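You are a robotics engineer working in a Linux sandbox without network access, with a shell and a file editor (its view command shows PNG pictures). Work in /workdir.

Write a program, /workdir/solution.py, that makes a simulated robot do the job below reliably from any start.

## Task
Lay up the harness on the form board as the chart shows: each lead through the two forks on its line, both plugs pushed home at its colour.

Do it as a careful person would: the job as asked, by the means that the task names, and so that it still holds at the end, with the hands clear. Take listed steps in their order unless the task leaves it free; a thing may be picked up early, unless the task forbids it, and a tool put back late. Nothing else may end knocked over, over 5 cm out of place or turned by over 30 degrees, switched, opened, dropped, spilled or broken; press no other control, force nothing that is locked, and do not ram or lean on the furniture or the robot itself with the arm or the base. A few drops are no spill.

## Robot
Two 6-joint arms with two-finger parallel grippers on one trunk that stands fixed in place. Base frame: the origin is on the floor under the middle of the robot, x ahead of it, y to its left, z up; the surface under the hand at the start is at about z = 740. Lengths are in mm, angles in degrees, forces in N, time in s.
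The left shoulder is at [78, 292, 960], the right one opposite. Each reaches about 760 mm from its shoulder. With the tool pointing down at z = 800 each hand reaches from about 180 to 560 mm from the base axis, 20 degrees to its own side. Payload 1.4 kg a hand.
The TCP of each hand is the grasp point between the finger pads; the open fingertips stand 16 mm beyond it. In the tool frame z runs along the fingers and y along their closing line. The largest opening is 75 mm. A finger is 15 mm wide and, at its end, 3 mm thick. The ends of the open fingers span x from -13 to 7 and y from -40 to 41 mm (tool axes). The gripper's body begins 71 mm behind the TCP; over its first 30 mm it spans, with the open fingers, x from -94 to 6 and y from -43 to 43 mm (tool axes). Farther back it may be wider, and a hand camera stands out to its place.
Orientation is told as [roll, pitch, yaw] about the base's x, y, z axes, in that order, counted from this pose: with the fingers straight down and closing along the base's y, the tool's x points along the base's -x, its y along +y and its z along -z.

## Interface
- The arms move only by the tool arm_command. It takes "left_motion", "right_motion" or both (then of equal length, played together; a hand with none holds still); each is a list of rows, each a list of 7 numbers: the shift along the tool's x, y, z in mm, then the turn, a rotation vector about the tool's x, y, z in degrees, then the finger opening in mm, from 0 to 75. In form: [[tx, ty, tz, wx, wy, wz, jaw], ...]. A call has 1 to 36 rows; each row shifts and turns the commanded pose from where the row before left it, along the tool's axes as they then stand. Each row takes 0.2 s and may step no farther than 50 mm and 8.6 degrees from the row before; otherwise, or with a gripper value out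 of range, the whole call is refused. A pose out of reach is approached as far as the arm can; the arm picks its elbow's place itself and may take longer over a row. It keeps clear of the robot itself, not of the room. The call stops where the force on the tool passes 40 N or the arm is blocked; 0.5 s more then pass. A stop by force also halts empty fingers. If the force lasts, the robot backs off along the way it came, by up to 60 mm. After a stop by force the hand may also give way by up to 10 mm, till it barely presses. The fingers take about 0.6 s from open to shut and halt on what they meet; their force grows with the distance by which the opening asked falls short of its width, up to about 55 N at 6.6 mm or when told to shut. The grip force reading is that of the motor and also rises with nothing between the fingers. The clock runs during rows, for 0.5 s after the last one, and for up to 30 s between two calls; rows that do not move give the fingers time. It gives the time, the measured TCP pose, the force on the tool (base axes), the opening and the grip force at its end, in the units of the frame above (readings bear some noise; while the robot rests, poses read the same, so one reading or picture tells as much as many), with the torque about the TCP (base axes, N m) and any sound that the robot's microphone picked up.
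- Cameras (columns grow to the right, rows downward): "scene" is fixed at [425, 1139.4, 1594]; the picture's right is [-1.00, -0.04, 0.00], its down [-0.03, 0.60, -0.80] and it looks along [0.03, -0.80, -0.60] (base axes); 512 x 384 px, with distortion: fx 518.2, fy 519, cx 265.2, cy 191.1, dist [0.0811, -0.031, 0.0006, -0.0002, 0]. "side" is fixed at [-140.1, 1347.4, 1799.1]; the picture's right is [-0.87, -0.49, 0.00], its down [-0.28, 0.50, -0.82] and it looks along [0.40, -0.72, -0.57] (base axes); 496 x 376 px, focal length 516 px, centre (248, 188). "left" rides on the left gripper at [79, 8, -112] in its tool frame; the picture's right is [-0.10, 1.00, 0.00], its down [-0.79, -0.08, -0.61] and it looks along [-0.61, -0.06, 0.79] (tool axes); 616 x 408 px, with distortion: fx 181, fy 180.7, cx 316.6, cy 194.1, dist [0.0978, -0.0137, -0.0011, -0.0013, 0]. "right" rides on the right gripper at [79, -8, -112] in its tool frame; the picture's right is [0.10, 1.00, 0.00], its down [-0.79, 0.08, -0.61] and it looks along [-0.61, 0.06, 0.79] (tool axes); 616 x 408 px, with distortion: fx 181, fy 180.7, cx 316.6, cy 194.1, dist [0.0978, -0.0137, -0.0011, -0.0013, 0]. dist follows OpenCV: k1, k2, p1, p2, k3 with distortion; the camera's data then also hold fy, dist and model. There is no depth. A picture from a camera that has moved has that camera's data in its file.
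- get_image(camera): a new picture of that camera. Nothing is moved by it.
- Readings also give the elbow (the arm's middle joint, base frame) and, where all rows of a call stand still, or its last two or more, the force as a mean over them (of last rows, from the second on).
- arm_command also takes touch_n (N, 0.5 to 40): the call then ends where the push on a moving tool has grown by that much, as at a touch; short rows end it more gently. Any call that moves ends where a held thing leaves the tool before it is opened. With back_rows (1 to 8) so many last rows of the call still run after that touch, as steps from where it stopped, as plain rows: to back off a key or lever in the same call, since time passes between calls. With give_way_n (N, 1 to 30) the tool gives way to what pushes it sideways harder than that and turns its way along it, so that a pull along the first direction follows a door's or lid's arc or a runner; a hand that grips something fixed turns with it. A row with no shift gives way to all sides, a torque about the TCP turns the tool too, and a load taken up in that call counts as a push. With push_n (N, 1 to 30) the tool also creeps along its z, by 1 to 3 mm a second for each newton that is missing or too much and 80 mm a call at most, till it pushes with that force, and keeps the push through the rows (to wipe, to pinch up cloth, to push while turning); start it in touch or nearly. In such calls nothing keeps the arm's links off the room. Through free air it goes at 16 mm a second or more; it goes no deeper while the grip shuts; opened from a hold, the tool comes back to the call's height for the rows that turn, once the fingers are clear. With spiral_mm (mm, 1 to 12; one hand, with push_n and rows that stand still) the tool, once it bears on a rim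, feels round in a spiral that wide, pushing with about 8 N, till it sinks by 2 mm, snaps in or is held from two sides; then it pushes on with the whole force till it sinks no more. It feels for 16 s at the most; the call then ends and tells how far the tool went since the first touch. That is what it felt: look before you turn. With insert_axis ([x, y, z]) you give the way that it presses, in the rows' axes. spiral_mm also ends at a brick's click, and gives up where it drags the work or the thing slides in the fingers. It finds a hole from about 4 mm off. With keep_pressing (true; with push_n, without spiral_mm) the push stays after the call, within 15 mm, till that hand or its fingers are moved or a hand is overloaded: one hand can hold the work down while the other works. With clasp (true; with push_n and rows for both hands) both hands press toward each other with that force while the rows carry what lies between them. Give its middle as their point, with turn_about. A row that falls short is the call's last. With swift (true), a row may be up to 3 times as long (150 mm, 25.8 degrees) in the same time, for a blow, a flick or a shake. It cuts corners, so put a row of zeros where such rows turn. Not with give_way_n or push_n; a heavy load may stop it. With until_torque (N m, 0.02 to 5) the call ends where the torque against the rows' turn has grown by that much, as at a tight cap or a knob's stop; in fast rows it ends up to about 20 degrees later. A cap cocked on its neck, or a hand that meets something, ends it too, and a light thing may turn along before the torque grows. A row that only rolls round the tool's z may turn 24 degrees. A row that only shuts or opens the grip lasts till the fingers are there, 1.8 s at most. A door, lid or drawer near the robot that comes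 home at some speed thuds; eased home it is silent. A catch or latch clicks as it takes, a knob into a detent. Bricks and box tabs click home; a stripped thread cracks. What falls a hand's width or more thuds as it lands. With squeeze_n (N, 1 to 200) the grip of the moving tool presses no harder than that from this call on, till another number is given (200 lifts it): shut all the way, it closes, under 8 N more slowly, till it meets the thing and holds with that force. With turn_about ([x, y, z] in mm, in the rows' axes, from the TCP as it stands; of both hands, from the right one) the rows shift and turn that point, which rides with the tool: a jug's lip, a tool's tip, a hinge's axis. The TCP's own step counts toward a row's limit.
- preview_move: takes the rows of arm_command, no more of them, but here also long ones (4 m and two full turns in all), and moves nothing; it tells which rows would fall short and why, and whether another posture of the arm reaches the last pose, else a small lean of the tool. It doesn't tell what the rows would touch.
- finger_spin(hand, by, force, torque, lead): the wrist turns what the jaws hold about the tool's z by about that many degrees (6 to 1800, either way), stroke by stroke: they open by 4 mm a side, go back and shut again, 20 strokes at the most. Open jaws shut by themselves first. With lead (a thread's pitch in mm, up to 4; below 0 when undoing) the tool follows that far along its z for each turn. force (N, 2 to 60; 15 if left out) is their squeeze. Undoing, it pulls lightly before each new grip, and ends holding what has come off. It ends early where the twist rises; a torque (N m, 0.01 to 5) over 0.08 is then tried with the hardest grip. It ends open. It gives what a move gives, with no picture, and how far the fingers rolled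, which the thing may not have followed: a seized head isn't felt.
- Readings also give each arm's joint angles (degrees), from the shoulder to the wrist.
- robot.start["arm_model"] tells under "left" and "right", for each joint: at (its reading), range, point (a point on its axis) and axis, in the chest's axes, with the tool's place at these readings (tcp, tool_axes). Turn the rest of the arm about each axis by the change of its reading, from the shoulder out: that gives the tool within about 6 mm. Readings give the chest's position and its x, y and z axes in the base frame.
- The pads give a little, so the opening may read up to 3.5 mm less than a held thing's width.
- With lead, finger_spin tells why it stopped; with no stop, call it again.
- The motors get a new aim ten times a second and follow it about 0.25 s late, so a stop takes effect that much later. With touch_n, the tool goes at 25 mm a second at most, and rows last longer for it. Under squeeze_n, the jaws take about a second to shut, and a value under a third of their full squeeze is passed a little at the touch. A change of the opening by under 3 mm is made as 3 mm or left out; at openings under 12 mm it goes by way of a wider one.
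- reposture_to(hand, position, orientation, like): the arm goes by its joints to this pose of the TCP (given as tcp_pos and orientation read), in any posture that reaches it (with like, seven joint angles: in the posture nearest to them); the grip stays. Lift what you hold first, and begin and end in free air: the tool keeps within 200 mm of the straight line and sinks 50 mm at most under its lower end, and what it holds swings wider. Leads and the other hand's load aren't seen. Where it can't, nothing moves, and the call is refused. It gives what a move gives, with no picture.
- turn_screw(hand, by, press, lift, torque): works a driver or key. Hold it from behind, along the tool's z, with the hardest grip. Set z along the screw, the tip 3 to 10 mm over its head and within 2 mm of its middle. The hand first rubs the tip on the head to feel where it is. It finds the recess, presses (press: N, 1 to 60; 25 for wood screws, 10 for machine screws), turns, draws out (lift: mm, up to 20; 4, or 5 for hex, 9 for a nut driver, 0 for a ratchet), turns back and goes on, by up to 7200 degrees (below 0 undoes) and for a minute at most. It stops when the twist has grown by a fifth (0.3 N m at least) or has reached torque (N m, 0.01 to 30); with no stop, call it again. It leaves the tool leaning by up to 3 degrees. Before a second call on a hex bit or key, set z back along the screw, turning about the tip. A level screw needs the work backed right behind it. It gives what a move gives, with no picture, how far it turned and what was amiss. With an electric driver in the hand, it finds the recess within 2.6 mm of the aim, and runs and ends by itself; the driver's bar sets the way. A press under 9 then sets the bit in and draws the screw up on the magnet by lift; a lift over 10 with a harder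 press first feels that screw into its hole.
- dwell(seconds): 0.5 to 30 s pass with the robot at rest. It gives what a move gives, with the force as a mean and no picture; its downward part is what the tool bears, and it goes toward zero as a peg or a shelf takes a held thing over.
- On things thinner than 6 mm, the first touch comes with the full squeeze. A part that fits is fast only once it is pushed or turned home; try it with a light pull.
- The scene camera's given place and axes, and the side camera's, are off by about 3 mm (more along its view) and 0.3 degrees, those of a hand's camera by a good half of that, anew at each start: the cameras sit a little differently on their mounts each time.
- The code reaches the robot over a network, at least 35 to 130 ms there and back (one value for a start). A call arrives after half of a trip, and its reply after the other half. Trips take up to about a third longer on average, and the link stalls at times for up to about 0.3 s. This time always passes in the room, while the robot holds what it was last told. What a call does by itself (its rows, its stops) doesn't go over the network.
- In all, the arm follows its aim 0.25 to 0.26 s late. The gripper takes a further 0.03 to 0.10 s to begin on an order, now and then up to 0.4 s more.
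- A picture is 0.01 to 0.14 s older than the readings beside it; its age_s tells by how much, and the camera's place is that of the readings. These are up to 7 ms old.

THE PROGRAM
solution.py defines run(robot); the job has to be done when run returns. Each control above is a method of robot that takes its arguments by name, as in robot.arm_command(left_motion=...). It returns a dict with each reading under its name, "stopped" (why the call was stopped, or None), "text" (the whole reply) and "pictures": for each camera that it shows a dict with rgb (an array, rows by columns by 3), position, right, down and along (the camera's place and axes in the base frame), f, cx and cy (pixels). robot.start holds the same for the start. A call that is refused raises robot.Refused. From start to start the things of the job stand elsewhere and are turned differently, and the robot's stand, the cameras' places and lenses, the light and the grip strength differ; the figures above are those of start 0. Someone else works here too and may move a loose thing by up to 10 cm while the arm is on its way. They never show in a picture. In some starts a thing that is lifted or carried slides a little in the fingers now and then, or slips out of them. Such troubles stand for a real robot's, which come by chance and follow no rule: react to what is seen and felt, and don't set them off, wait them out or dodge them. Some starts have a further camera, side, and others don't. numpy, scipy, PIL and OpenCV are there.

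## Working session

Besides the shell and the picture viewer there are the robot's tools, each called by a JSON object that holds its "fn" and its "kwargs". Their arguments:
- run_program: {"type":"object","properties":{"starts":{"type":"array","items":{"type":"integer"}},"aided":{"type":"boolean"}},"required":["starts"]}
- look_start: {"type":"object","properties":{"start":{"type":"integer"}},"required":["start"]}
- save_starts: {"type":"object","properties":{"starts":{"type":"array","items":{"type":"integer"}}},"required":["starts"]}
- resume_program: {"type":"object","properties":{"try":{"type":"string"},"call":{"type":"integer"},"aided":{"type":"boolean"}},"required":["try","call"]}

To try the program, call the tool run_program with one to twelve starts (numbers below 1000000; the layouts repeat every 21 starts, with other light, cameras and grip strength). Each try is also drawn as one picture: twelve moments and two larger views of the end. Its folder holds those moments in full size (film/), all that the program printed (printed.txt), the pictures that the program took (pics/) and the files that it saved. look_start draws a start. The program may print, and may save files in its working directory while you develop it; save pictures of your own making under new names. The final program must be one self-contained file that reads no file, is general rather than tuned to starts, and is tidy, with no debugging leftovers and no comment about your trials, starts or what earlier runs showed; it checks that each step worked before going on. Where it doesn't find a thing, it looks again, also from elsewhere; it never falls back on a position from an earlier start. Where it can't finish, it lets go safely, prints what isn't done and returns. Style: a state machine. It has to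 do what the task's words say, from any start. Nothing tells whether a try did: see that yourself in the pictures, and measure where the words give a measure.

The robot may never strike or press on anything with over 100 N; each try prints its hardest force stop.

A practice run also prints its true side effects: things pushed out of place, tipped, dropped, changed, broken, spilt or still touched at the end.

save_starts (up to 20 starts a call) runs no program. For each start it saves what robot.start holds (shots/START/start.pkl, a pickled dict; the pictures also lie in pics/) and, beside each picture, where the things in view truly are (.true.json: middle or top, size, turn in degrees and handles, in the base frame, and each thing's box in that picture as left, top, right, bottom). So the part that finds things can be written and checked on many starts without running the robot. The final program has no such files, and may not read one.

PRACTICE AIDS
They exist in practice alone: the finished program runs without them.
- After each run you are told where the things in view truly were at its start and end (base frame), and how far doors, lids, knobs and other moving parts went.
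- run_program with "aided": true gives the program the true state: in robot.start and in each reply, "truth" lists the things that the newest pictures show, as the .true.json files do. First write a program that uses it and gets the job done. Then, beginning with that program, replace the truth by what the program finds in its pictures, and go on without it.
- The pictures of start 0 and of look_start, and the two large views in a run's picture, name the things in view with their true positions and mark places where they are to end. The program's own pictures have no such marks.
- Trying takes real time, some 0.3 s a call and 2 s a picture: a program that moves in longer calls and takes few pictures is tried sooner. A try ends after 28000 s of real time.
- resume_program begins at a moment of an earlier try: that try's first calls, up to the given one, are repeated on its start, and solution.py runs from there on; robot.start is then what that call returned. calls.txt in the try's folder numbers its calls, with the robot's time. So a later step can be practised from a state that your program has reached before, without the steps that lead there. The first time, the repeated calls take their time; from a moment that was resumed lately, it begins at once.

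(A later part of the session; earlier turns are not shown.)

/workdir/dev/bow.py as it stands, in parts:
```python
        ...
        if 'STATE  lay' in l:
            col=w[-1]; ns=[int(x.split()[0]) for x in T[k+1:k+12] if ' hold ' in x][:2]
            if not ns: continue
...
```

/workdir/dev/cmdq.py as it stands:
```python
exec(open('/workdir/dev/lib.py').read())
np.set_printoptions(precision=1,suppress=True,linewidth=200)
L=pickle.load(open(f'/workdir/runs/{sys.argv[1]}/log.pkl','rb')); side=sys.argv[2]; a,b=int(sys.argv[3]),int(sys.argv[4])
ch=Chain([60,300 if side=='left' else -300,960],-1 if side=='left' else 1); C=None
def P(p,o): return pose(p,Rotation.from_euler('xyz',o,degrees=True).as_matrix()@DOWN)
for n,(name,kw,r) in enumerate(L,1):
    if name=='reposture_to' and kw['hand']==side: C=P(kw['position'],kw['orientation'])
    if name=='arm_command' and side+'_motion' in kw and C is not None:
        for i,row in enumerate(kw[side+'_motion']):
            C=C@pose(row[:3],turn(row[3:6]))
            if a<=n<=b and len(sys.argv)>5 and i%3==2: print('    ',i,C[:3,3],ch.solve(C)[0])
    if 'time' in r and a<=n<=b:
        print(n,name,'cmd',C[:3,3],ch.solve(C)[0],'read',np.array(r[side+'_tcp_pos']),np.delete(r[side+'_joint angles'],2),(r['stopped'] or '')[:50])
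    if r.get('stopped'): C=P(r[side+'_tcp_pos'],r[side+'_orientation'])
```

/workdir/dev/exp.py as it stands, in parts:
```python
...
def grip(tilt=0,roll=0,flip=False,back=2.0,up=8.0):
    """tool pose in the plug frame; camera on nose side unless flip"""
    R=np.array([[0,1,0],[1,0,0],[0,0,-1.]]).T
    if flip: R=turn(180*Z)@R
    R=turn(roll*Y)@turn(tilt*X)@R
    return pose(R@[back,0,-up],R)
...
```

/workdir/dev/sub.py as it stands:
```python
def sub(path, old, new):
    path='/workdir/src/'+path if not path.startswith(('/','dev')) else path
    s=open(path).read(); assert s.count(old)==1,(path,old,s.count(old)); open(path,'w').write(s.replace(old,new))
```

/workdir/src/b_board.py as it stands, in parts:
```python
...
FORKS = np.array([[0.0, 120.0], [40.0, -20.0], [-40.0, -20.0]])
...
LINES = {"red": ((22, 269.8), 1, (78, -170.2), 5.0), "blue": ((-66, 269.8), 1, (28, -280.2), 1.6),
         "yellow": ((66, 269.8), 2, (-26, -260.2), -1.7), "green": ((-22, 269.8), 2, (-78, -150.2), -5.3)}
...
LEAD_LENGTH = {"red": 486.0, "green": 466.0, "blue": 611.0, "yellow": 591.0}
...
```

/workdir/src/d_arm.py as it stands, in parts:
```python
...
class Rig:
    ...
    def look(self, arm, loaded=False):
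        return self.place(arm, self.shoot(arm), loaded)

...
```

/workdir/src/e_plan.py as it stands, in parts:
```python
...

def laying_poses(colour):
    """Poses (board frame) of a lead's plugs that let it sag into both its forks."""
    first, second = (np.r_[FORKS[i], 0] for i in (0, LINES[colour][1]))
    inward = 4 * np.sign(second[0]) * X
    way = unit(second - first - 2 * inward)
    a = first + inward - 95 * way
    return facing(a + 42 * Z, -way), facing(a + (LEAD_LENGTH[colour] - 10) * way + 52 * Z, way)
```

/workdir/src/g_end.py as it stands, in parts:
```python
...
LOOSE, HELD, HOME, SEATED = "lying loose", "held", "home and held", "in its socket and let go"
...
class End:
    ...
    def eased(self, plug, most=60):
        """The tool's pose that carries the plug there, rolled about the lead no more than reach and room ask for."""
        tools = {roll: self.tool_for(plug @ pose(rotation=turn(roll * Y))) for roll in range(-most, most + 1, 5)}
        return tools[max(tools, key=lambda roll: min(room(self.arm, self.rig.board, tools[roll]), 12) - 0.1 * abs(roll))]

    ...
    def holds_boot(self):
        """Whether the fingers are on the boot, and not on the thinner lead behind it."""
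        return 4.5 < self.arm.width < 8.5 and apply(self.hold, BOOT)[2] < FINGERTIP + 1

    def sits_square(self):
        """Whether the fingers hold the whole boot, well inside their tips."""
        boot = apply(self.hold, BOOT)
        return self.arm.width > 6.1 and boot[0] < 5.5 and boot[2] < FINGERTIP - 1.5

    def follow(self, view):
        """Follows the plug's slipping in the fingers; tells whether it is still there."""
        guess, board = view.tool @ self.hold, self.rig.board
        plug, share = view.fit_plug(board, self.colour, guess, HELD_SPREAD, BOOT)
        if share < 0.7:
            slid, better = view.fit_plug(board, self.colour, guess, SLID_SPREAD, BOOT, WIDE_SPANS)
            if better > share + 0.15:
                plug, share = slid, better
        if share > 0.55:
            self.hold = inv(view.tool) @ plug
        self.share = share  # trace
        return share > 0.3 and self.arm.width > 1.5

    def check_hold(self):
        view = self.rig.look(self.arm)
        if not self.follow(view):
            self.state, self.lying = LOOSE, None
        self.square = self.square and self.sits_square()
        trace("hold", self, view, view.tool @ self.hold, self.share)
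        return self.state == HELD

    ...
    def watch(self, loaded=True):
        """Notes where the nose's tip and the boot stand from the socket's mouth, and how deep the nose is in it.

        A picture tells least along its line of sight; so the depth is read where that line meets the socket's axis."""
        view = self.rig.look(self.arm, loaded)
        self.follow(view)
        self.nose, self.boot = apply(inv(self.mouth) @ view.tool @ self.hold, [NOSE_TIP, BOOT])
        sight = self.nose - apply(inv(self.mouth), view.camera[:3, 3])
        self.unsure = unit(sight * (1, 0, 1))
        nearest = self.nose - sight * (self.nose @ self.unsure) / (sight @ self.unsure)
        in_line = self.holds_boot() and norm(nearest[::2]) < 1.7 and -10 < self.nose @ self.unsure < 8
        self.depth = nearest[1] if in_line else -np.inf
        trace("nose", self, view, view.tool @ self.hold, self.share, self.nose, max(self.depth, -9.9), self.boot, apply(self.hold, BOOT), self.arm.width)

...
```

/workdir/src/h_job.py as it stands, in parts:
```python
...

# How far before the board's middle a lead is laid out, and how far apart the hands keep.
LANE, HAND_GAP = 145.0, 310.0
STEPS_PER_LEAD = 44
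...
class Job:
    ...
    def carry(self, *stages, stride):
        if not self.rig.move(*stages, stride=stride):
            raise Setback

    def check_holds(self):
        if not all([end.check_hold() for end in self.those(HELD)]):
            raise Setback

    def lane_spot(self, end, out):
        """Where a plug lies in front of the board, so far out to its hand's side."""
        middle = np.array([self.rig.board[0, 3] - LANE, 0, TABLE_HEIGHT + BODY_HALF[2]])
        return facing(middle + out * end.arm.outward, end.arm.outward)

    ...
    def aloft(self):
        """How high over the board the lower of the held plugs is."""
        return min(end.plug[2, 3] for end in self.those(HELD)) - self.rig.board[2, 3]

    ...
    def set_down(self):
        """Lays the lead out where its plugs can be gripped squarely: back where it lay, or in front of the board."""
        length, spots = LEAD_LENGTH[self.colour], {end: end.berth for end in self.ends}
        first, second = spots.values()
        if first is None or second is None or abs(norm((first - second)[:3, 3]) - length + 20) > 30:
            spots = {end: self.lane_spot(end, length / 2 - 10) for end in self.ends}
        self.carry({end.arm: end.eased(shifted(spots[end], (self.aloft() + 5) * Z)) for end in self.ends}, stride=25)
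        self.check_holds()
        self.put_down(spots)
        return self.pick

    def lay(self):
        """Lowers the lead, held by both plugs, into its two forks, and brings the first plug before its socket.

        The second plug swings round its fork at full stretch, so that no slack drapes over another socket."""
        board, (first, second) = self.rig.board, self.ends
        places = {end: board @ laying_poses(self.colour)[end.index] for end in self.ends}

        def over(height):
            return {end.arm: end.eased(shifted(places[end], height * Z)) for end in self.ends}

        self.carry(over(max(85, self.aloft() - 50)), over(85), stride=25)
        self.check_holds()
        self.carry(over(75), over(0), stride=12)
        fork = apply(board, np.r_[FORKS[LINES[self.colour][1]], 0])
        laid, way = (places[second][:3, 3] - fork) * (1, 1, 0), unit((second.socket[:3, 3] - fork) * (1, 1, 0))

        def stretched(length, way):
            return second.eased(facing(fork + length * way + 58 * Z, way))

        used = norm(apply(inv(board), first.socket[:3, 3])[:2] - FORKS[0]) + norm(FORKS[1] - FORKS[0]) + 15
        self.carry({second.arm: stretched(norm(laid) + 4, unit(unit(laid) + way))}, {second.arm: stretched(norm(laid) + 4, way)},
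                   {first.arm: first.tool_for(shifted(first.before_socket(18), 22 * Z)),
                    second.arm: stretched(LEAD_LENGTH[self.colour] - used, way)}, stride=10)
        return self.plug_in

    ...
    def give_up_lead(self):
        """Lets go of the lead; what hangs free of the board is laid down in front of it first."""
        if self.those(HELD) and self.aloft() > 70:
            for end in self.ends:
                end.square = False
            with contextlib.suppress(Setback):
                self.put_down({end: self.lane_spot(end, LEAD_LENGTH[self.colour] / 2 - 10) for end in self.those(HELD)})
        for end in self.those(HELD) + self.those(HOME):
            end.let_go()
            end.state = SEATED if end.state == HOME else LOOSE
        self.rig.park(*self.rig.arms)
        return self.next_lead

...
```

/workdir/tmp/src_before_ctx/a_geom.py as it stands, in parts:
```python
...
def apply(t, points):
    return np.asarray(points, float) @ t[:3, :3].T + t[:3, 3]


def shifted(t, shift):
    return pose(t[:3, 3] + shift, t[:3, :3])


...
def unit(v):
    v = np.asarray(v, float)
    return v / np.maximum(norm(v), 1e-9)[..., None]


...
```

View /workdir/tmp/m.png

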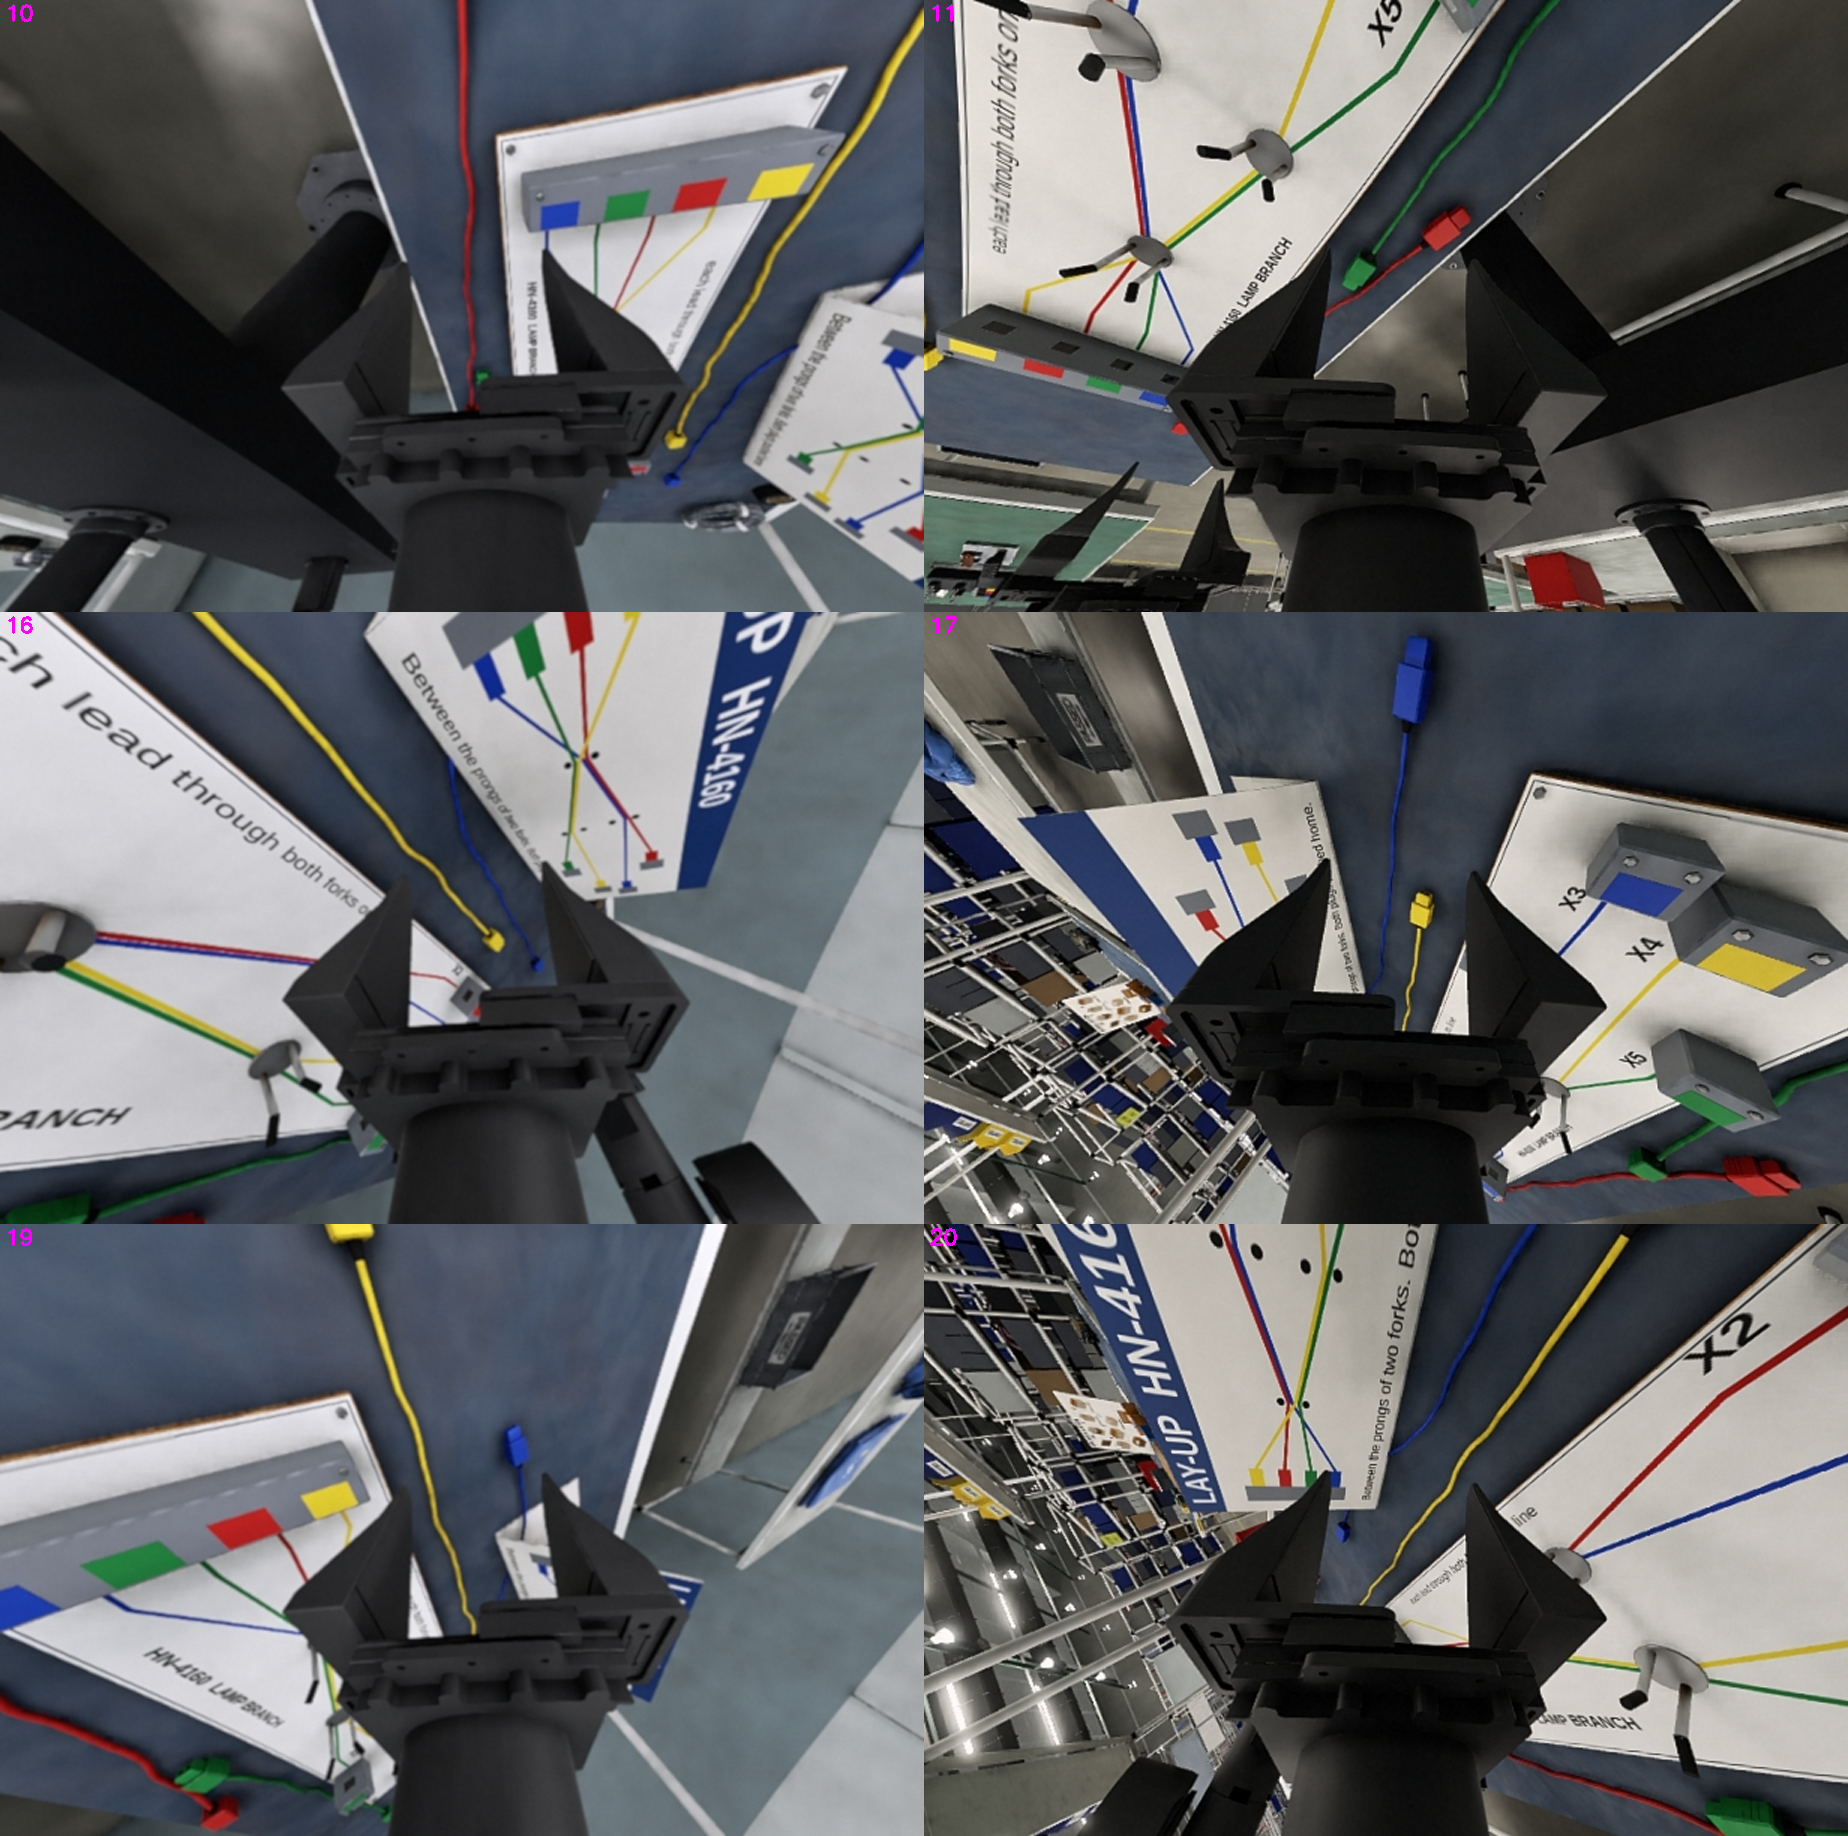

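```bash
cd /workdir; python3 - <<'E'
exec(open('/workdir/dev/sub.py').read())
sub('g_end.py','''slipping in the fingers; tells whether it is still there."""''','''slipping in the fingers; tells whether it shows there."""''')
sub('g_end.py','''        return share > 0.3 and self.arm.width > 1.5

    def check_hold(self):
        view = self.rig.look(self.arm)
        if not self.follow(view):
            self.state, self.lying = LOOSE, None
        self.square = self.square and self.sits_square()
''','''        return share > 0.3

    def check_hold(self):
        """Tells whether the fingers still hold the lead; a plug that has slid in them will want a new grip."""
        view = self.rig.look(self.arm)
        self.square = self.follow(view) and self.square and self.sits_square()
        if self.arm.width < 1.5:
            self.state, self.lying = LOOSE, None
''')
sub('g_end.py','''        self.follow(view)
        self.nose''','''        shows = self.follow(view)
        self.nose''')
sub('g_end.py','in_line = self.holds_boot() and','in_line = shows and self.holds_boot() and')
sub('e_plan.py','''def laying_poses(colour):
    """Poses (board frame) of a lead's plugs that let it sag into both its forks."""''','''def laying_poses(colour, slack):
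    """Poses (board frame) of a lead's plugs that stretch it through both its forks, with so much slack."""''')
sub('e_plan.py','(LEAD_LENGTH[colour] - 10) * way','(LEAD_LENGTH[colour] - slack) * way')
sub('h_job.py','''        The second plug swings round its fork at full stretch, so that no slack drapes over another socket."""
        board, (first, second) = self.rig.board, self.ends
        places = {end: board @ laying_poses(self.colour)[end.index] for end in self.ends}

        def over(height):
            return {end.arm: end.eased(shifted(places[end], height * Z)) for end in self.ends}

        self.carry(over(max(85, self.aloft() - 50)), over(85), stride=25)
        self.check_holds()
        self.carry(over(75), over(0), stride=12)
        fork = apply(board, np.r_[FORKS[LINES[self.colour][1]], 0])
        laid, way = (places[second][:3, 3] - fork) * (1, 1, 0), unit((second.socket[:3, 3] - fork) * (1, 1, 0))
''','''        It goes down taut, since a slack lead may bow to one side, and is then left to sag into the forks.
        The second plug swings round its fork at full stretch, so that no slack drapes over another socket."""
        board, (first, second) = self.rig.board, self.ends

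        def over(height, slack):
            places = zip(self.ends, laying_poses(self.colour, slack))
            return {end.arm: end.eased(shifted(board @ place, height * Z)) for end, place in places}

        self.carry(over(max(85, self.aloft() - 50), SLACK), over(85, SLACK), stride=25)
        self.check_holds()
        self.carry(over(75, 0), over(60, 0), stride=12)  # trace
        for end in self.ends: end.check_hold()  # trace
        self.carry(over(75, 0), over(0, 0), over(0, SLACK), stride=12)
        fork = apply(board, np.r_[FORKS[LINES[self.colour][1]], 0])
        laid = ((board @ laying_poses(self.colour, SLACK)[1])[:3, 3] - fork) * (1, 1, 0)
        way = unit((second.socket[:3, 3] - fork) * (1, 1, 0))
''')
sub('h_job.py','''# How far before the board's middle a lead is laid out, and how far apart the hands keep.
LANE, HAND_GAP = 145.0, 310.0''','''# How far before the board's middle a lead is laid out, how far apart the hands keep, and the slack between them.
LANE, HAND_GAP, SLACK = 145.0, 310.0, 10.0''')
sub('h_job.py','self.lane_spot(end, length / 2 - 10)','self.lane_spot(end, length / 2 - SLACK)')
sub('h_job.py','LEAD_LENGTH[self.colour] / 2 - 10)','LEAD_LENGTH[self.colour] / 2 - SLACK)')
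sub('h_job.py','- length + 20) > 30','- length + 2 * SLACK) > 30')
E
bash dev/mk.sh dev/main.py; sed -i 's/\[:2\]$/[int(sys.argv[2]):][:2]/; s/T\[k+1:k+12\]/T[k+1:k+22]/' dev/bow.py; grep -n "argv" dev/bow.py
```

```text
5:for f in sorted(glob.glob(f'/workdir/runs/{sys.argv[1]}_*/log.pkl')):
12:            col=w[-1]; ns=[int(x.split()[0]) for x in T[k+1:k+22] if ' hold ' in x][int(sys.argv[2]):][:2]
20:            fk=[x.split(' ',2)[2].strip() for x in T[k:] if ' fork ' in x and f' {col[0]} ' in x][int(sys.argv[2]):][:2]
```

{"fn": "run_program", "kwargs": {"starts": [39,28,60,25], "aided": true}}

```text
start 39: the program ran to its end; ended at 930 s after 670 calls; force stops 1, the hardest at 40 N; side effects: none; picture: runs/048_start39/film.png
truly, at the start (base frame, mm): red lead middle [363.0, -11.0, 743.0]; red plug middle [378.0, 234.0, 747.0], turned -3.0 degrees; red plug middle [349.0, -255.0, 747.0], turned 177.0 degrees; blue lead middle [650.0, -308.0, 743.0]; blue plug middle [651.0, -1.0, 747.0], turned 4.0 degrees; blue plug middle [630.0, -614.0, 747.0], turned 175.0 degrees; yellow lead middle [670.0, 109.0, 743.0]; yellow plug middle [633.0, 404.0, 747.0], turned 7.0 degrees; yellow plug middle [705.0, -186.0, 747.0], turned -173.0 degrees; green lead middle [407.0, -278.0, 743.0]; green plug middle [388.0, -43.0, 747.0], turned 5.0 degrees; green plug middle [427.0, -512.0, 747.0], turned -175.0 degrees
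truly, at the end (base frame, mm): red lead middle [543.0, -54.0, 760.0]; red plug middle [552.0, 158.0, 772.0], turned 0.0 degrees; red plug middle [608.0, -258.0, 773.0], turned -180.0 degrees; blue lead middle [523.0, -105.0, 762.0]; blue plug middle [558.0, -368.0, 772.0], turned -180.0 degrees; blue plug middle [464.0, 158.0, 773.0], turned 0.0 degrees; yellow lead middle [512.0, -80.0, 764.0]; yellow plug middle [596.0, 157.0, 772.0], turned 1.0 degrees; yellow plug middle [504.0, -348.0, 772.0], turned 179.0 degrees; green lead middle [509.0, -49.0, 763.0]; green plug middle [508.0, 158.0, 772.0], turned 0.0 degrees; green plug middle [451.0, -238.0, 773.0], turned -179.0 degrees
 rA 0 rB -0 gA 0 gB -0 bA 0 bB -0 yA -1 yB -0
calls 670 time 930 states 82
real 1887

start 28: the program ran to its end; ended at 688 s after 503 calls; force stops 0; side effects: none; picture: runs/048_start28/film.png
truly, at the start (base frame, mm): red lead middle [383.0, 303.0, 743.0]; red plug middle [414.0, 546.0, 747.0], turned -7.0 degrees; red plug middle [352.0, 60.0, 747.0], turned 173.0 degrees; blue lead middle [747.0, -27.0, 743.0]; blue plug middle [714.0, 277.0, 747.0], turned 3.0 degrees; blue plug middle [769.0, -333.0, 747.0], turned -175.0 degrees; yellow lead middle [726.0, 192.0, 744.0]; yellow plug middle [769.0, 482.0, 747.0], turned 0.0 degrees; yellow plug middle [696.0, -94.0, 747.0], turned -165.0 degrees; green lead middle [377.0, -171.0, 743.0]; green plug middle [392.0, 64.0, 747.0], turned -4.0 degrees; green plug middle [362.0, -405.0, 747.0], turned 176.0 degrees
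truly, at the end (base frame, mm): red lead middle [543.0, 95.0, 760.0]; red plug middle [552.0, 307.0, 771.0], turned 0.0 degrees; red plug middle [608.0, -107.0, 773.0], turned -179.0 degrees; blue lead middle [547.0, 59.0, 764.0]; blue plug middle [464.0, 308.0, 772.0], turned 0.0 degrees; blue plug middle [558.0, -218.0, 773.0], turned -180.0 degrees; yellow lead middle [503.0, 51.0, 763.0]; yellow plug middle [596.0, 308.0, 773.0], turned -1.0 degrees; yellow plug middle [504.0, -198.0, 772.0], turned -180.0 degrees; green lead middle [507.0, 100.0, 762.0]; green plug middle [508.0, 308.0, 772.0], turned 0.0 degrees; green plug middle [452.0, -88.0, 772.0], turned -180.0 degrees
 rA -1 rB -1 gA 0 gB -0 bA 0 bB -0 yA 0 yB -0
calls 503 time 688 states 63
real 1273

start 60: the program ran to its end; ended at 633 s after 449 calls; force stops 0; side effects: none; picture: runs/048_start60/film.png
truly, at the start (base frame, mm): red lead middle [363.0, -11.0, 743.0]; red plug middle [378.0, 234.0, 747.0], turned -3.0 degrees; red plug middle [349.0, -255.0, 747.0], turned 177.0 degrees; blue lead middle [650.0, -308.0, 743.0]; blue plug middle [651.0, -1.0, 747.0], turned 4.0 degrees; blue plug middle [630.0, -614.0, 747.0], turned 175.0 degrees; yellow lead middle [670.0, 109.0, 743.0]; yellow plug middle [633.0, 404.0, 747.0], turned 7.0 degrees; yellow plug middle [705.0, -186.0, 747.0], turned -173.0 degrees; green lead middle [407.0, -278.0, 743.0]; green plug middle [388.0, -43.0, 747.0], turned 5.0 degrees; green plug middle [427.0, -512.0, 747.0], turned -175.0 degrees
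truly, at the end (base frame, mm): red lead middle [544.0, -55.0, 760.0]; red plug middle [552.0, 158.0, 772.0], turned 0.0 degrees; red plug middle [608.0, -258.0, 772.0], turned 179.0 degrees; blue lead middle [526.0, -106.0, 762.0]; blue plug middle [464.0, 158.0, 772.0], turned 0.0 degrees; blue plug middle [558.0, -368.0, 773.0], turned -180.0 degrees; yellow lead middle [512.0, -80.0, 765.0]; yellow plug middle [596.0, 157.0, 772.0], turned 1.0 degrees; yellow plug middle [504.0, -348.0, 772.0], turned 180.0 degrees; green lead middle [509.0, -49.0, 762.0]; green plug middle [508.0, 158.0, 772.0], turned 0.0 degrees; green plug middle [452.0, -238.0, 772.0], turned -180.0 degrees
 rA 0 rB -0 gA 0 gB -0 bA 0 bB -0 yA -1 yB -0
calls 449 time 633 states 61
real 1179

start 25: the program ran to its end; ended at 679 s after 475 calls; force stops 0; side effects: none; picture: runs/048_start25/film.png
truly, at the start (base frame, mm): red lead middle [358.0, 186.0, 743.0]; red plug middle [367.0, 431.0, 747.0], turned -2.0 degrees; red plug middle [349.0, -59.0, 747.0], turned 178.0 degrees; blue lead middle [738.0, -118.0, 743.0]; blue plug middle [743.0, 185.0, 747.0], turned 8.0 degrees; blue plug middle [730.0, -423.0, 747.0], turned -178.0 degrees; yellow lead middle [731.0, 8.0, 744.0]; yellow plug middle [684.0, 299.0, 747.0], turned 8.0 degrees; yellow plug middle [763.0, -282.0, 747.0], turned 171.0 degrees; green lead middle [401.0, -250.0, 743.0]; green plug middle [397.0, -15.0, 747.0], turned 1.0 degrees; green plug middle [404.0, -485.0, 747.0], turned -179.0 degrees
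truly, at the end (base frame, mm): red lead middle [543.0, -5.0, 760.0]; red plug middle [552.0, 208.0, 772.0], turned 0.0 degrees; red plug middle [608.0, -208.0, 772.0], turned 180.0 degrees; blue lead middle [548.0, -40.0, 765.0]; blue plug middle [464.0, 208.0, 772.0], turned 0.0 degrees; blue plug middle [558.0, -318.0, 773.0], turned -180.0 degrees; yellow lead middle [510.0, -31.0, 764.0]; yellow plug middle [596.0, 207.0, 772.0], turned -1.0 degrees; yellow plug middle [504.0, -298.0, 772.0], turned 180.0 degrees; green lead middle [509.0, 1.0, 762.0]; green plug middle [508.0, 208.0, 772.0], turned -1.0 degrees; green plug middle [452.0, -188.0, 772.0], turned -180.0 degrees
 rA 0 rB -0 gA 0 gB -0 bA 0 bB -0 yA -1 yB -0
calls 475 time 679 states 61
real 1294
```

```bash
cd /workdir; sed -i '20s/\[int(sys.argv\[2\]):\]//' dev/bow.py; python3 dev/bow.py 048 0 | head -12; echo; python3 dev/bow.py 048 2 | head -20; grep STATE runs/048_start39/trace.txt | cut -c1-60 | tr '\n' ';' | sed 's/STATE //g'; grep '#' runs/048_start39/trace.txt | grep -v snap | cut -c1-250
```

```text
048_start25 y H span-L -12.7 side  -8.5 z -29.0 size None ['y 0.80@4,2 0.49@-32,78', 'y 1.00@-8,8 1.00@-12,2']
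048_start39 b H span-L -12.0 side   7.3 z -21.0 size None ['b 0.75@0,8 0.40@0,46', 'b 0.84@-6,6 0.57@-12,14']
048_start39 g   span-L  -8.6 side   2.1 z -23.0 size None ['g 0.70@6,2 0.50@4,76', 'g 1.00@2,12 0.70@12,2']
048_start25 b   span-L -11.8 side   1.8 z -31.5 size None ['b 0.73@-4,8 0.43@-12,2', 'b 0.99@8,8 0.92@12,4']
048_start28 b   span-L  -6.6 side   1.8 z -26.0 size None ['b 0.73@-2,8 0.39@50,78', 'b 1.00@6,8 0.91@12,2']
048_start39 b H span-L -10.6 side  -1.5 z -28.0 size None ['b 0.75@0,8 0.40@0,46', 'b 0.84@-6,6 0.57@-12,14']
048_start60 b H span-L -10.5 side  -1.5 z -30.0 size None ['b 0.80@-8,2 0.47@-12,2', 'b 0.85@-4,6 0.60@-12,14']
048_start28 y   span-L -11.5 side  -1.4 z -29.0 size None ['y 0.85@2,14 0.58@12,2', 'y 1.00@-4,12 0.47@-12,2']
048_start60 g   span-L  -7.6 side   1.1 z -22.5 size None ['g 0.70@6,6 0.45@4,74', 'g 1.00@6,10 0.87@12,2']
048_start39 r   span-L -15.3 side  -1.0 z -29.0 size None ['r 0.70@-4,2 0.40@-12,72', 'r 1.00@-6,2 0.73@-12,2']
048_start39 y   span-L -10.1 side   0.7 z -27.0 size None ['y 0.78@4,6 0.59@12,2', 'y 1.00@-8,8 0.98@-12,2']
048_start60 r   span-L -13.1 side  -0.7 z -28.0 size None ['r 0.70@-4,2 0.40@-14,74', 'r 1.00@-6,2 0.77@-12,2']

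048_start25 y H span-L  -2.9 side  -4.0 z -15.0 size None ['y 0.80@4,2 0.49@-32,78', 'y 1.00@-8,8 1.00@-12,2']
048_start39 b H span-L  -4.5 side   3.8 z -14.5 size None ['b 0.75@0,8 0.40@0,46', 'b 0.84@-6,6 0.57@-12,14']
048_start25 b   span-L  -4.9 side   2.4 z -20.5 size None ['b 0.73@-4,8 0.43@-12,2', 'b 0.99@8,8 0.92@12,4']
048_start25 r   span-L  -1.3 side  -1.2 z -13.5 size None ['r 0.70@-4,4 0.40@-8,50', 'r 1.00@-6,2 0.73@-12,2']
048_start39 b H span-L  -2.1 side  -0.8 z -16.0 size None ['b 0.75@0,8 0.40@0,46', 'b 0.84@-6,6 0.57@-12,14']
048_start60 b H span-L  -2.1 side  -0.8 z -16.5 size None ['b 0.80@-8,2 0.47@-12,2', 'b 0.85@-4,6 0.60@-12,14']
048_start39 g   span-L  -2.1 side   0.6 z -15.0 size None ['g 0.70@6,2 0.50@4,76', 'g 1.00@2,12 0.70@12,2']
048_start28 g   span-L  -2.8 side  -0.5 z -16.5 size None ['g 0.66@8,10 0.50@4,52', 'g 1.00@2,14 0.56@12,4']
048_start28 b   span-L   0.0 side  -0.5 z -11.0 size None ['b 0.73@-2,8 0.39@50,78', 'b 1.00@6,8 0.91@12,2']
048_start39 r   span-L  -6.0 side  -0.5 z -19.5 size None ['r 0.70@-4,2 0.40@-12,72', 'r 1.00@-6,2 0.73@-12,2']
048_start60 g   span-L  -3.9 side  -0.5 z -17.0 size None ['g 0.70@6,6 0.45@4,74', 'g 1.00@6,10 0.87@12,2']
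048_start28 r   span-L  -3.1 side   0.5 z -17.0 size None ['r 0.80@-4,2 0.45@-6,74', 'r 1.00@-6,2 0.67@-12,2']
048_start25 g   span-L  -3.8 side  -0.4 z -18.0 size None ['g 0.67@6,2 0.49@4,74', 'g 1.00@4,12 0.66@12,4']
048_start28 y   span-L  -0.8 side  -0.4 z -11.5 size None ['y 0.85@2,14 0.58@12,2', 'y 1.00@-4,12 0.47@-12,2']
048_start60 y   span-L  -4.8 side  -0.4 z -20.0 size None ['y 0.79@4,6 0.67@12,2', 'y 1.00@-10,6 0.98@-12,2']
048_start60 r   span-L  -3.8 side   0.0 z -18.0 size None ['r 0.70@-4,2 0.40@-14,74', 'r 1.00@-6,2 0.77@-12,2']
048_start39 y   span-L  -3.6 side   0.0 z -19.5 size None ['y 0.78@4,6 0.59@12,2', 'y 1.00@-8,8 0.98@-12,2']
048_start28 r   span-L  -3.1 side   0.5 z -17.0 size None ['r 0.80@-4,2 0.45@-6,74', 'r 1.00@-6,2 0.67@-12,2']
048_start25 g   span-L  -3.8 side  -0.4 z -18.0 size None ['g 0.67@6,2 0.49@4,74', 'g 1.00@4,12 0.66@12,4']
048_start28 y   span-L  -0.8 side  -0.4 z -11.5 size None ['y 0.85@2,14 0.58@12,2', 'y 1.00@-4,12 0.47@-12,2']
0  find_the_board None;0  calibrate None;8  survey None;21  next_lead None;21  locate red;25  pick red;46  lift red;49  lay red;58  plug_in red;75  plug_in red;93  release red;97  inspect_plugs red;103  inspect_forks red;113  next_lead red;113  locate green;123  pick green;147  pick green;154  lift green;157  lay green;165  plug_in green;183  plug_in green;200  release green;204  inspect_plugs green;210  inspect_forks green;220  next_lead green;220  locate blue;224  pick blue;226  pick blue;238  hoist blue;244  take_stock blue;247  locate blue;271  hoist blue;284  locate blue;294  pick blue;315  lift blue;318  set_down blue;325  pick blue;327  pick blue;335  lift blue;337  take_stock blue;341  locate blue;344  pick blue;357  pick blue;364  lift blue;368  lay blue;378  plug_in blue;390  plug_in blue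;428  take_stock blue;441  lift blue;444  set_down blue;454  pick blue;456  pick blue;473  lift blue;476  lay blue;485  plug_in blue;504  plug_in blue;524  release blue;528  inspect_plugs blue;534  inspect_forks blue;544  next_lead blue;544  locate yellow;548  pick yellow;569  lift yellow;572  set_down yellow;580  pick yellow;590  lift yellow;594  lay yellow;602  plug_in yellow;617  plug_in yellow;632  release yellow;636  inspect_plugs yellow;641  inspect_forks yellow;651  next_lead yellow;651  inspect_plugs red;655  next_lead red;655  inspect_plugs green;659  next_lead green;659  inspect_plugs blue;663  next_lead blue;663  inspect_plugs yellow;667  next_lead yellow;667  finish yellow;   # 243 stopped in row 36 (right hand): the arm was blocked; the commanded pose is now the measured one [] None
   # 244 stopped in row 4 (right hand): the arm was blocked; the commanded pose is now the measured one [] None
   # 336 stopped in row 9 (right hand): the held thing left the tool; the commanded pose is now the measured one [] None
   # 438 None [] pop
   # 578 stopped in row 1 (right hand): the force on the tool passed its limit at 40 N (the readings are from after the stop); the commanded pose is now the measured one [] None
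```

```bash
cd /workdir; S(){ grep -v ' ~ ' runs/$1/trace.txt | awk -v a=$2 -v b=$3 '{n=($1=="#")?$2:$1} n>=a && n<=b' | cut -c1-170; }; S 048_start39 238 345; echo; S 048_start39 560 592;  python3 dev/cmdq.py 048_start39 right 572 581 v
```

```text
238 shut bB (81, 111) 0.68 boot [ 3.7 -1.3 10.9] [32.7  2.  -1. ] w 7.0 err [-1.4  0.1  0.4] y-0 p2 [1.3 1.3 2.2]
238 STATE  hoist blue
242 hang bB
   # 243 stopped in row 36 (right hand): the arm was blocked; the commanded pose is now the measured one [] None
   # 244 stopped in row 4 (right hand): the arm was blocked; the commanded pose is now the measured one [] None
244 STATE  take_stock blue
245 hold bB (0, 0) 0.27 boot [ 3.7 -1.3 10.9] [32.7  2.  -1. ] w 6.6 err [-12.2   5.2   9.8] y180 p0
247 STATE  locate blue
271 STATE  hoist blue
274 hang bB
276 hang bB
277 hold bB (0, 0) 0.35 boot [ 3.7 -1.3 10.9] [32.7  2.  -1. ] w 6.5 err [-10.1  -7.7  10.6] y-179 p-1
280 hold bB (130, 152) 0.80 boot [ 3.8 -0.  11.4] [31.6 -1.   0. ] w 6.5 err [ 0.7  1.2 -0.7] y-2 p-3
284 STATE  locate blue
294 found bA [389.2 168.7 747.5] 0.0 False
294 STATE  pick blue
294 plan bA True 0/0
296 sight bA (217, 238) 0.93  err [-0.5  0.4  0.2] y-0 p-0 0.3
298 sight bA (191, 233) 0.98  err [-0.6  0.3  0.3] y0 p-0 0.2
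299 low bA [-1.9  0.  -1.6]
303 shut bA (176, 235) 0.95 boot [ 2.5 -0.4  7.2] [0.3 0.2 2. ] w 7.1 err [-0.9  0.5  0.2] y-0 p1 [ 0.3 -1.7  0. ]
303 plan bB True 0/0
305 sight bB (194, 230) 0.93  err [0.7 0.1 1.2] y0 p-0 0.3
307 sight bB (150, 173) 0.91  err [ 0.4 -0.1  1.7] y0 p1 0.3
311 low bB [ 0.7 -1.6 -1.8]
315 shut bB (135, 166) 0.93 boot [3.4 0.  7. ] [1.6 0.7 2.2] w 7.0 err [ 0.8 -0.7  0.6] y-0 p0 [-1.4 -0.2  4.6]
315 STATE  lift blue
317 hold bA (271, 295) 0.88 boot [ 2.3 -0.4  7.1] [ 0.8 -0.7  1.9] w 7.0 err [ 0.1  0.  -0.8] y0 p1
318 hold bB (151, 179) 0.86 boot [4.4 0.4 7. ] [ 2.3 -2.3  1. ] w 6.1 err [ 0.6  1.1 -0. ] y-1 p-2
318 STATE  set_down blue
320 hold bA (269, 290) 0.95 boot [ 2.2 -0.4  7.1] [ 1.1 -0.9  1.8] w 7.0 err [-0.2 -0.7  0.1] y-0 p-0
321 hold bB (222, 263) 0.82 boot [4.5 0.5 7. ] [ 3.1 -2.3  1.3] w 6.1 err [-0.1  0.2 -0. ] y-0 p-3
325 STATE  pick blue
325 plan bB True 0/0
327 sight bB (152, 226) 0.95  err [0.3 0.1 1.7] y-0 p0 0.2
327 STATE  pick blue
327 plan bB True 0/0
329 sight bB (126, 145) 0.91  err [ 0.3 -0.1  2. ] y-0 p0 0.3
331 low bB [ 1.8 -1.7 -3.4]
335 shut bB (128, 154) 0.93 boot [4.5 0.2 6.6] [ 1.9  1.1 -0.5] w 6.5 err [ 0.1 -0.2  1.1] y0 p1 [-2.5  1.5  5.8]
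335 STATE  lift blue
   # 336 stopped in row 9 (right hand): the held thing left the tool; the commanded pose is now the measured one [] None
337 STATE  take_stock blue
338 hold bA (266, 282) 0.98 boot [ 2.3 -0.4  7. ] [ 1.5 -1.1  1.6] w 7.0 err [-0.1 -0.8 -0.8] y0 p-0
339 hold bB (135, 172) 0.21 boot [4.5 0.2 6.6] [ 1.9  1.1 -0.5] w 0.0 err [ -2.1 -15.3 123.8] y21 p0
341 STATE  locate blue
344 found bB [ 374.3 -403.3  747.5] 150.0 False
344 STATE  pick blue
344 plan bB True 0/0

561 sight yA (92, 121) 1.00  err [-1.3 -0.1  0.6] y-0 p0 0.8
563 sight yA (54, 57) 0.98  err [ 0.2 -0.9  0.7] y-0 p0 1.1
565 low yA [-1.1  0.7 -2.7]
569 shut yA (18, 18) 0.95 boot [ 3.2 -0.4  9.8] [25.5  1.1  1.3] w 7.0 err [-0.2  1.4  0.5] y1 p1 [-1.2 -1.2  2. ]
569 STATE  lift yellow
571 hold yA (113, 125) 0.98 boot [ 3.4 -0.4  9.7] [25.5  1.9  1.2] w 7.0 err [-1.6  0.4 -0.7] y1 p2
572 hold yB (161, 220) 0.90 boot [ 3.6  0.1 11. ] [-31.8   2.6   2.5] w 7.0 err [-0.8 -0.3 -0.1] y-0 p1
572 STATE  set_down yellow
574 hold yA (143, 175) 0.95 boot [ 3.3 -0.5  9.7] [25.2  1.1  1.4] w 7.0 err [-0.3 -1.  -0.8] y-0 p1
575 hold yB (97, 181) 0.88 boot [ 4.2  0.3 10.9] [-31.8   4.    1.8] w 7.0 err [-1.  -0.6  0.9] y-0 p2
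   # 578 stopped in row 1 (right hand): the force on the tool passed its limit at 40 N (the readings are from after the stop); the commanded pose is now the measured one 
580 STATE  pick yellow
580 plan yB True 0/0
583 sight yB (160, 244) 0.89  err [-1.  -0.7  2.1] y-0 p0 0.3
586 low yB [ 0.5  0.1 -2.3]
590 shut yB (88, 112) 0.88 boot [3.4 0.4 7.1] [-0.3  1.7 -1.5] w 7.1 err [-0.4 -1.1  2.5] y-0 p2 [0.3 1.6 6.9]
590 STATE  lift yellow
     2 [ 657.4 -171.4  922.8] [ 16.7  40.7  80.5  10.3  91.7 -85.3]
     5 [ 587.4 -193.   918.6] [ 16.9  26.8 102.6   4.1  92.6 -83.3]
     8 [ 517.6 -214.4  914.4] [ 17.2  13.9 120.4   1.2  93.4 -81.2]
     11 [ 446.4 -236.4  908.9] [ 17.5   0.3 135.5   2.2  94.3 -79.1]
     14 [ 382.5 -256.   904.8] [ 17.9 -13.9 147.3   6.4  95.  -77. ]
573 arm_command cmd [ 376.8 -257.8  904.2] [ 17.9 -15.3 148.3   7.   95.1 -76.8] read [ 379.2 -255.   905.4] [ 18.  -14.8 147.7   7.1  94.5 -77.2] 
     2 [ 377.5 -257.6  860.4] [ 17.3  -6.8 153.5  -6.   93.9 -76.8]
     5 [ 376.1 -258.5  801.5] [ 16.8   9.6 158.5 -27.1  93.2 -76.4]
576 arm_command cmd [ 375.1 -259.   782. ] [ 16.7  16.2 159.3 -34.4  92.9 -76.3] read [ 377.  -259.3  785.5] [ 16.8  15.5 159.3 -34.   93.3 -76.5] 
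     2 [ 381.4 -256.4  769.9] [ 16.7  21.8 158.6 -40.   92.8 -76.4]
577 arm_command cmd [ 381.4 -256.4  769.9] [ 16.7  21.8 158.6 -40.   92.8 -76.4] read [ 382.4 -258.3  777. ] [ 16.9  20.1 159.2 -39.9  93.9 -76.4] 
     2 [ 381.4 -256.4  769.9] [ 16.7  21.8 158.6 -40.   92.8 -76.4]
578 arm_command cmd [ 381.4 -256.4  769.9] [ 16.7  21.8 158.6 -40.   92.8 -76.4] read [ 385.2 -257.9  780. ] [ 17.2  20.1 159.1 -40.6  94.5 -76.5] stopped in row 1 (right hand): the force on the to
     2 [ 385.2 -257.9  780. ] [ 17.2  20.1 159.1 -40.7  94.6 -76.6]
579 arm_command cmd [ 385.2 -257.9  780. ] [ 17.2  20.1 159.1 -40.7  94.6 -76.6] read [ 385.1 -258.1  779.8] [ 17.1  20.1 159.1 -40.7  94.5 -76.6] 
     2 [ 377.8 -255.7  795.7] [ 18.3  13.5 160.2 -35.2  95.3 -75.3]
     5 [ 381.1 -253.9  825.7] [ 18.5   4.  158.4 -24.6  95.4 -75.1]
580 arm_command cmd [ 380.7 -254.1  835. ] [ 18.5   1.  157.8 -21.   95.4 -75.1] read [ 376.3 -256.8  827.8] [ 17.8   1.9 158.5 -21.4  94.5 -75.5] 
581 reposture_to cmd [ 376.3 -256.8  827.8] [ 17.8   1.8 158.5 -21.4  94.5 -75.5] read [ 376.2 -257.3  827.5] [ 17.7   1.9 158.6 -21.6  94.4 -75.6] 
```

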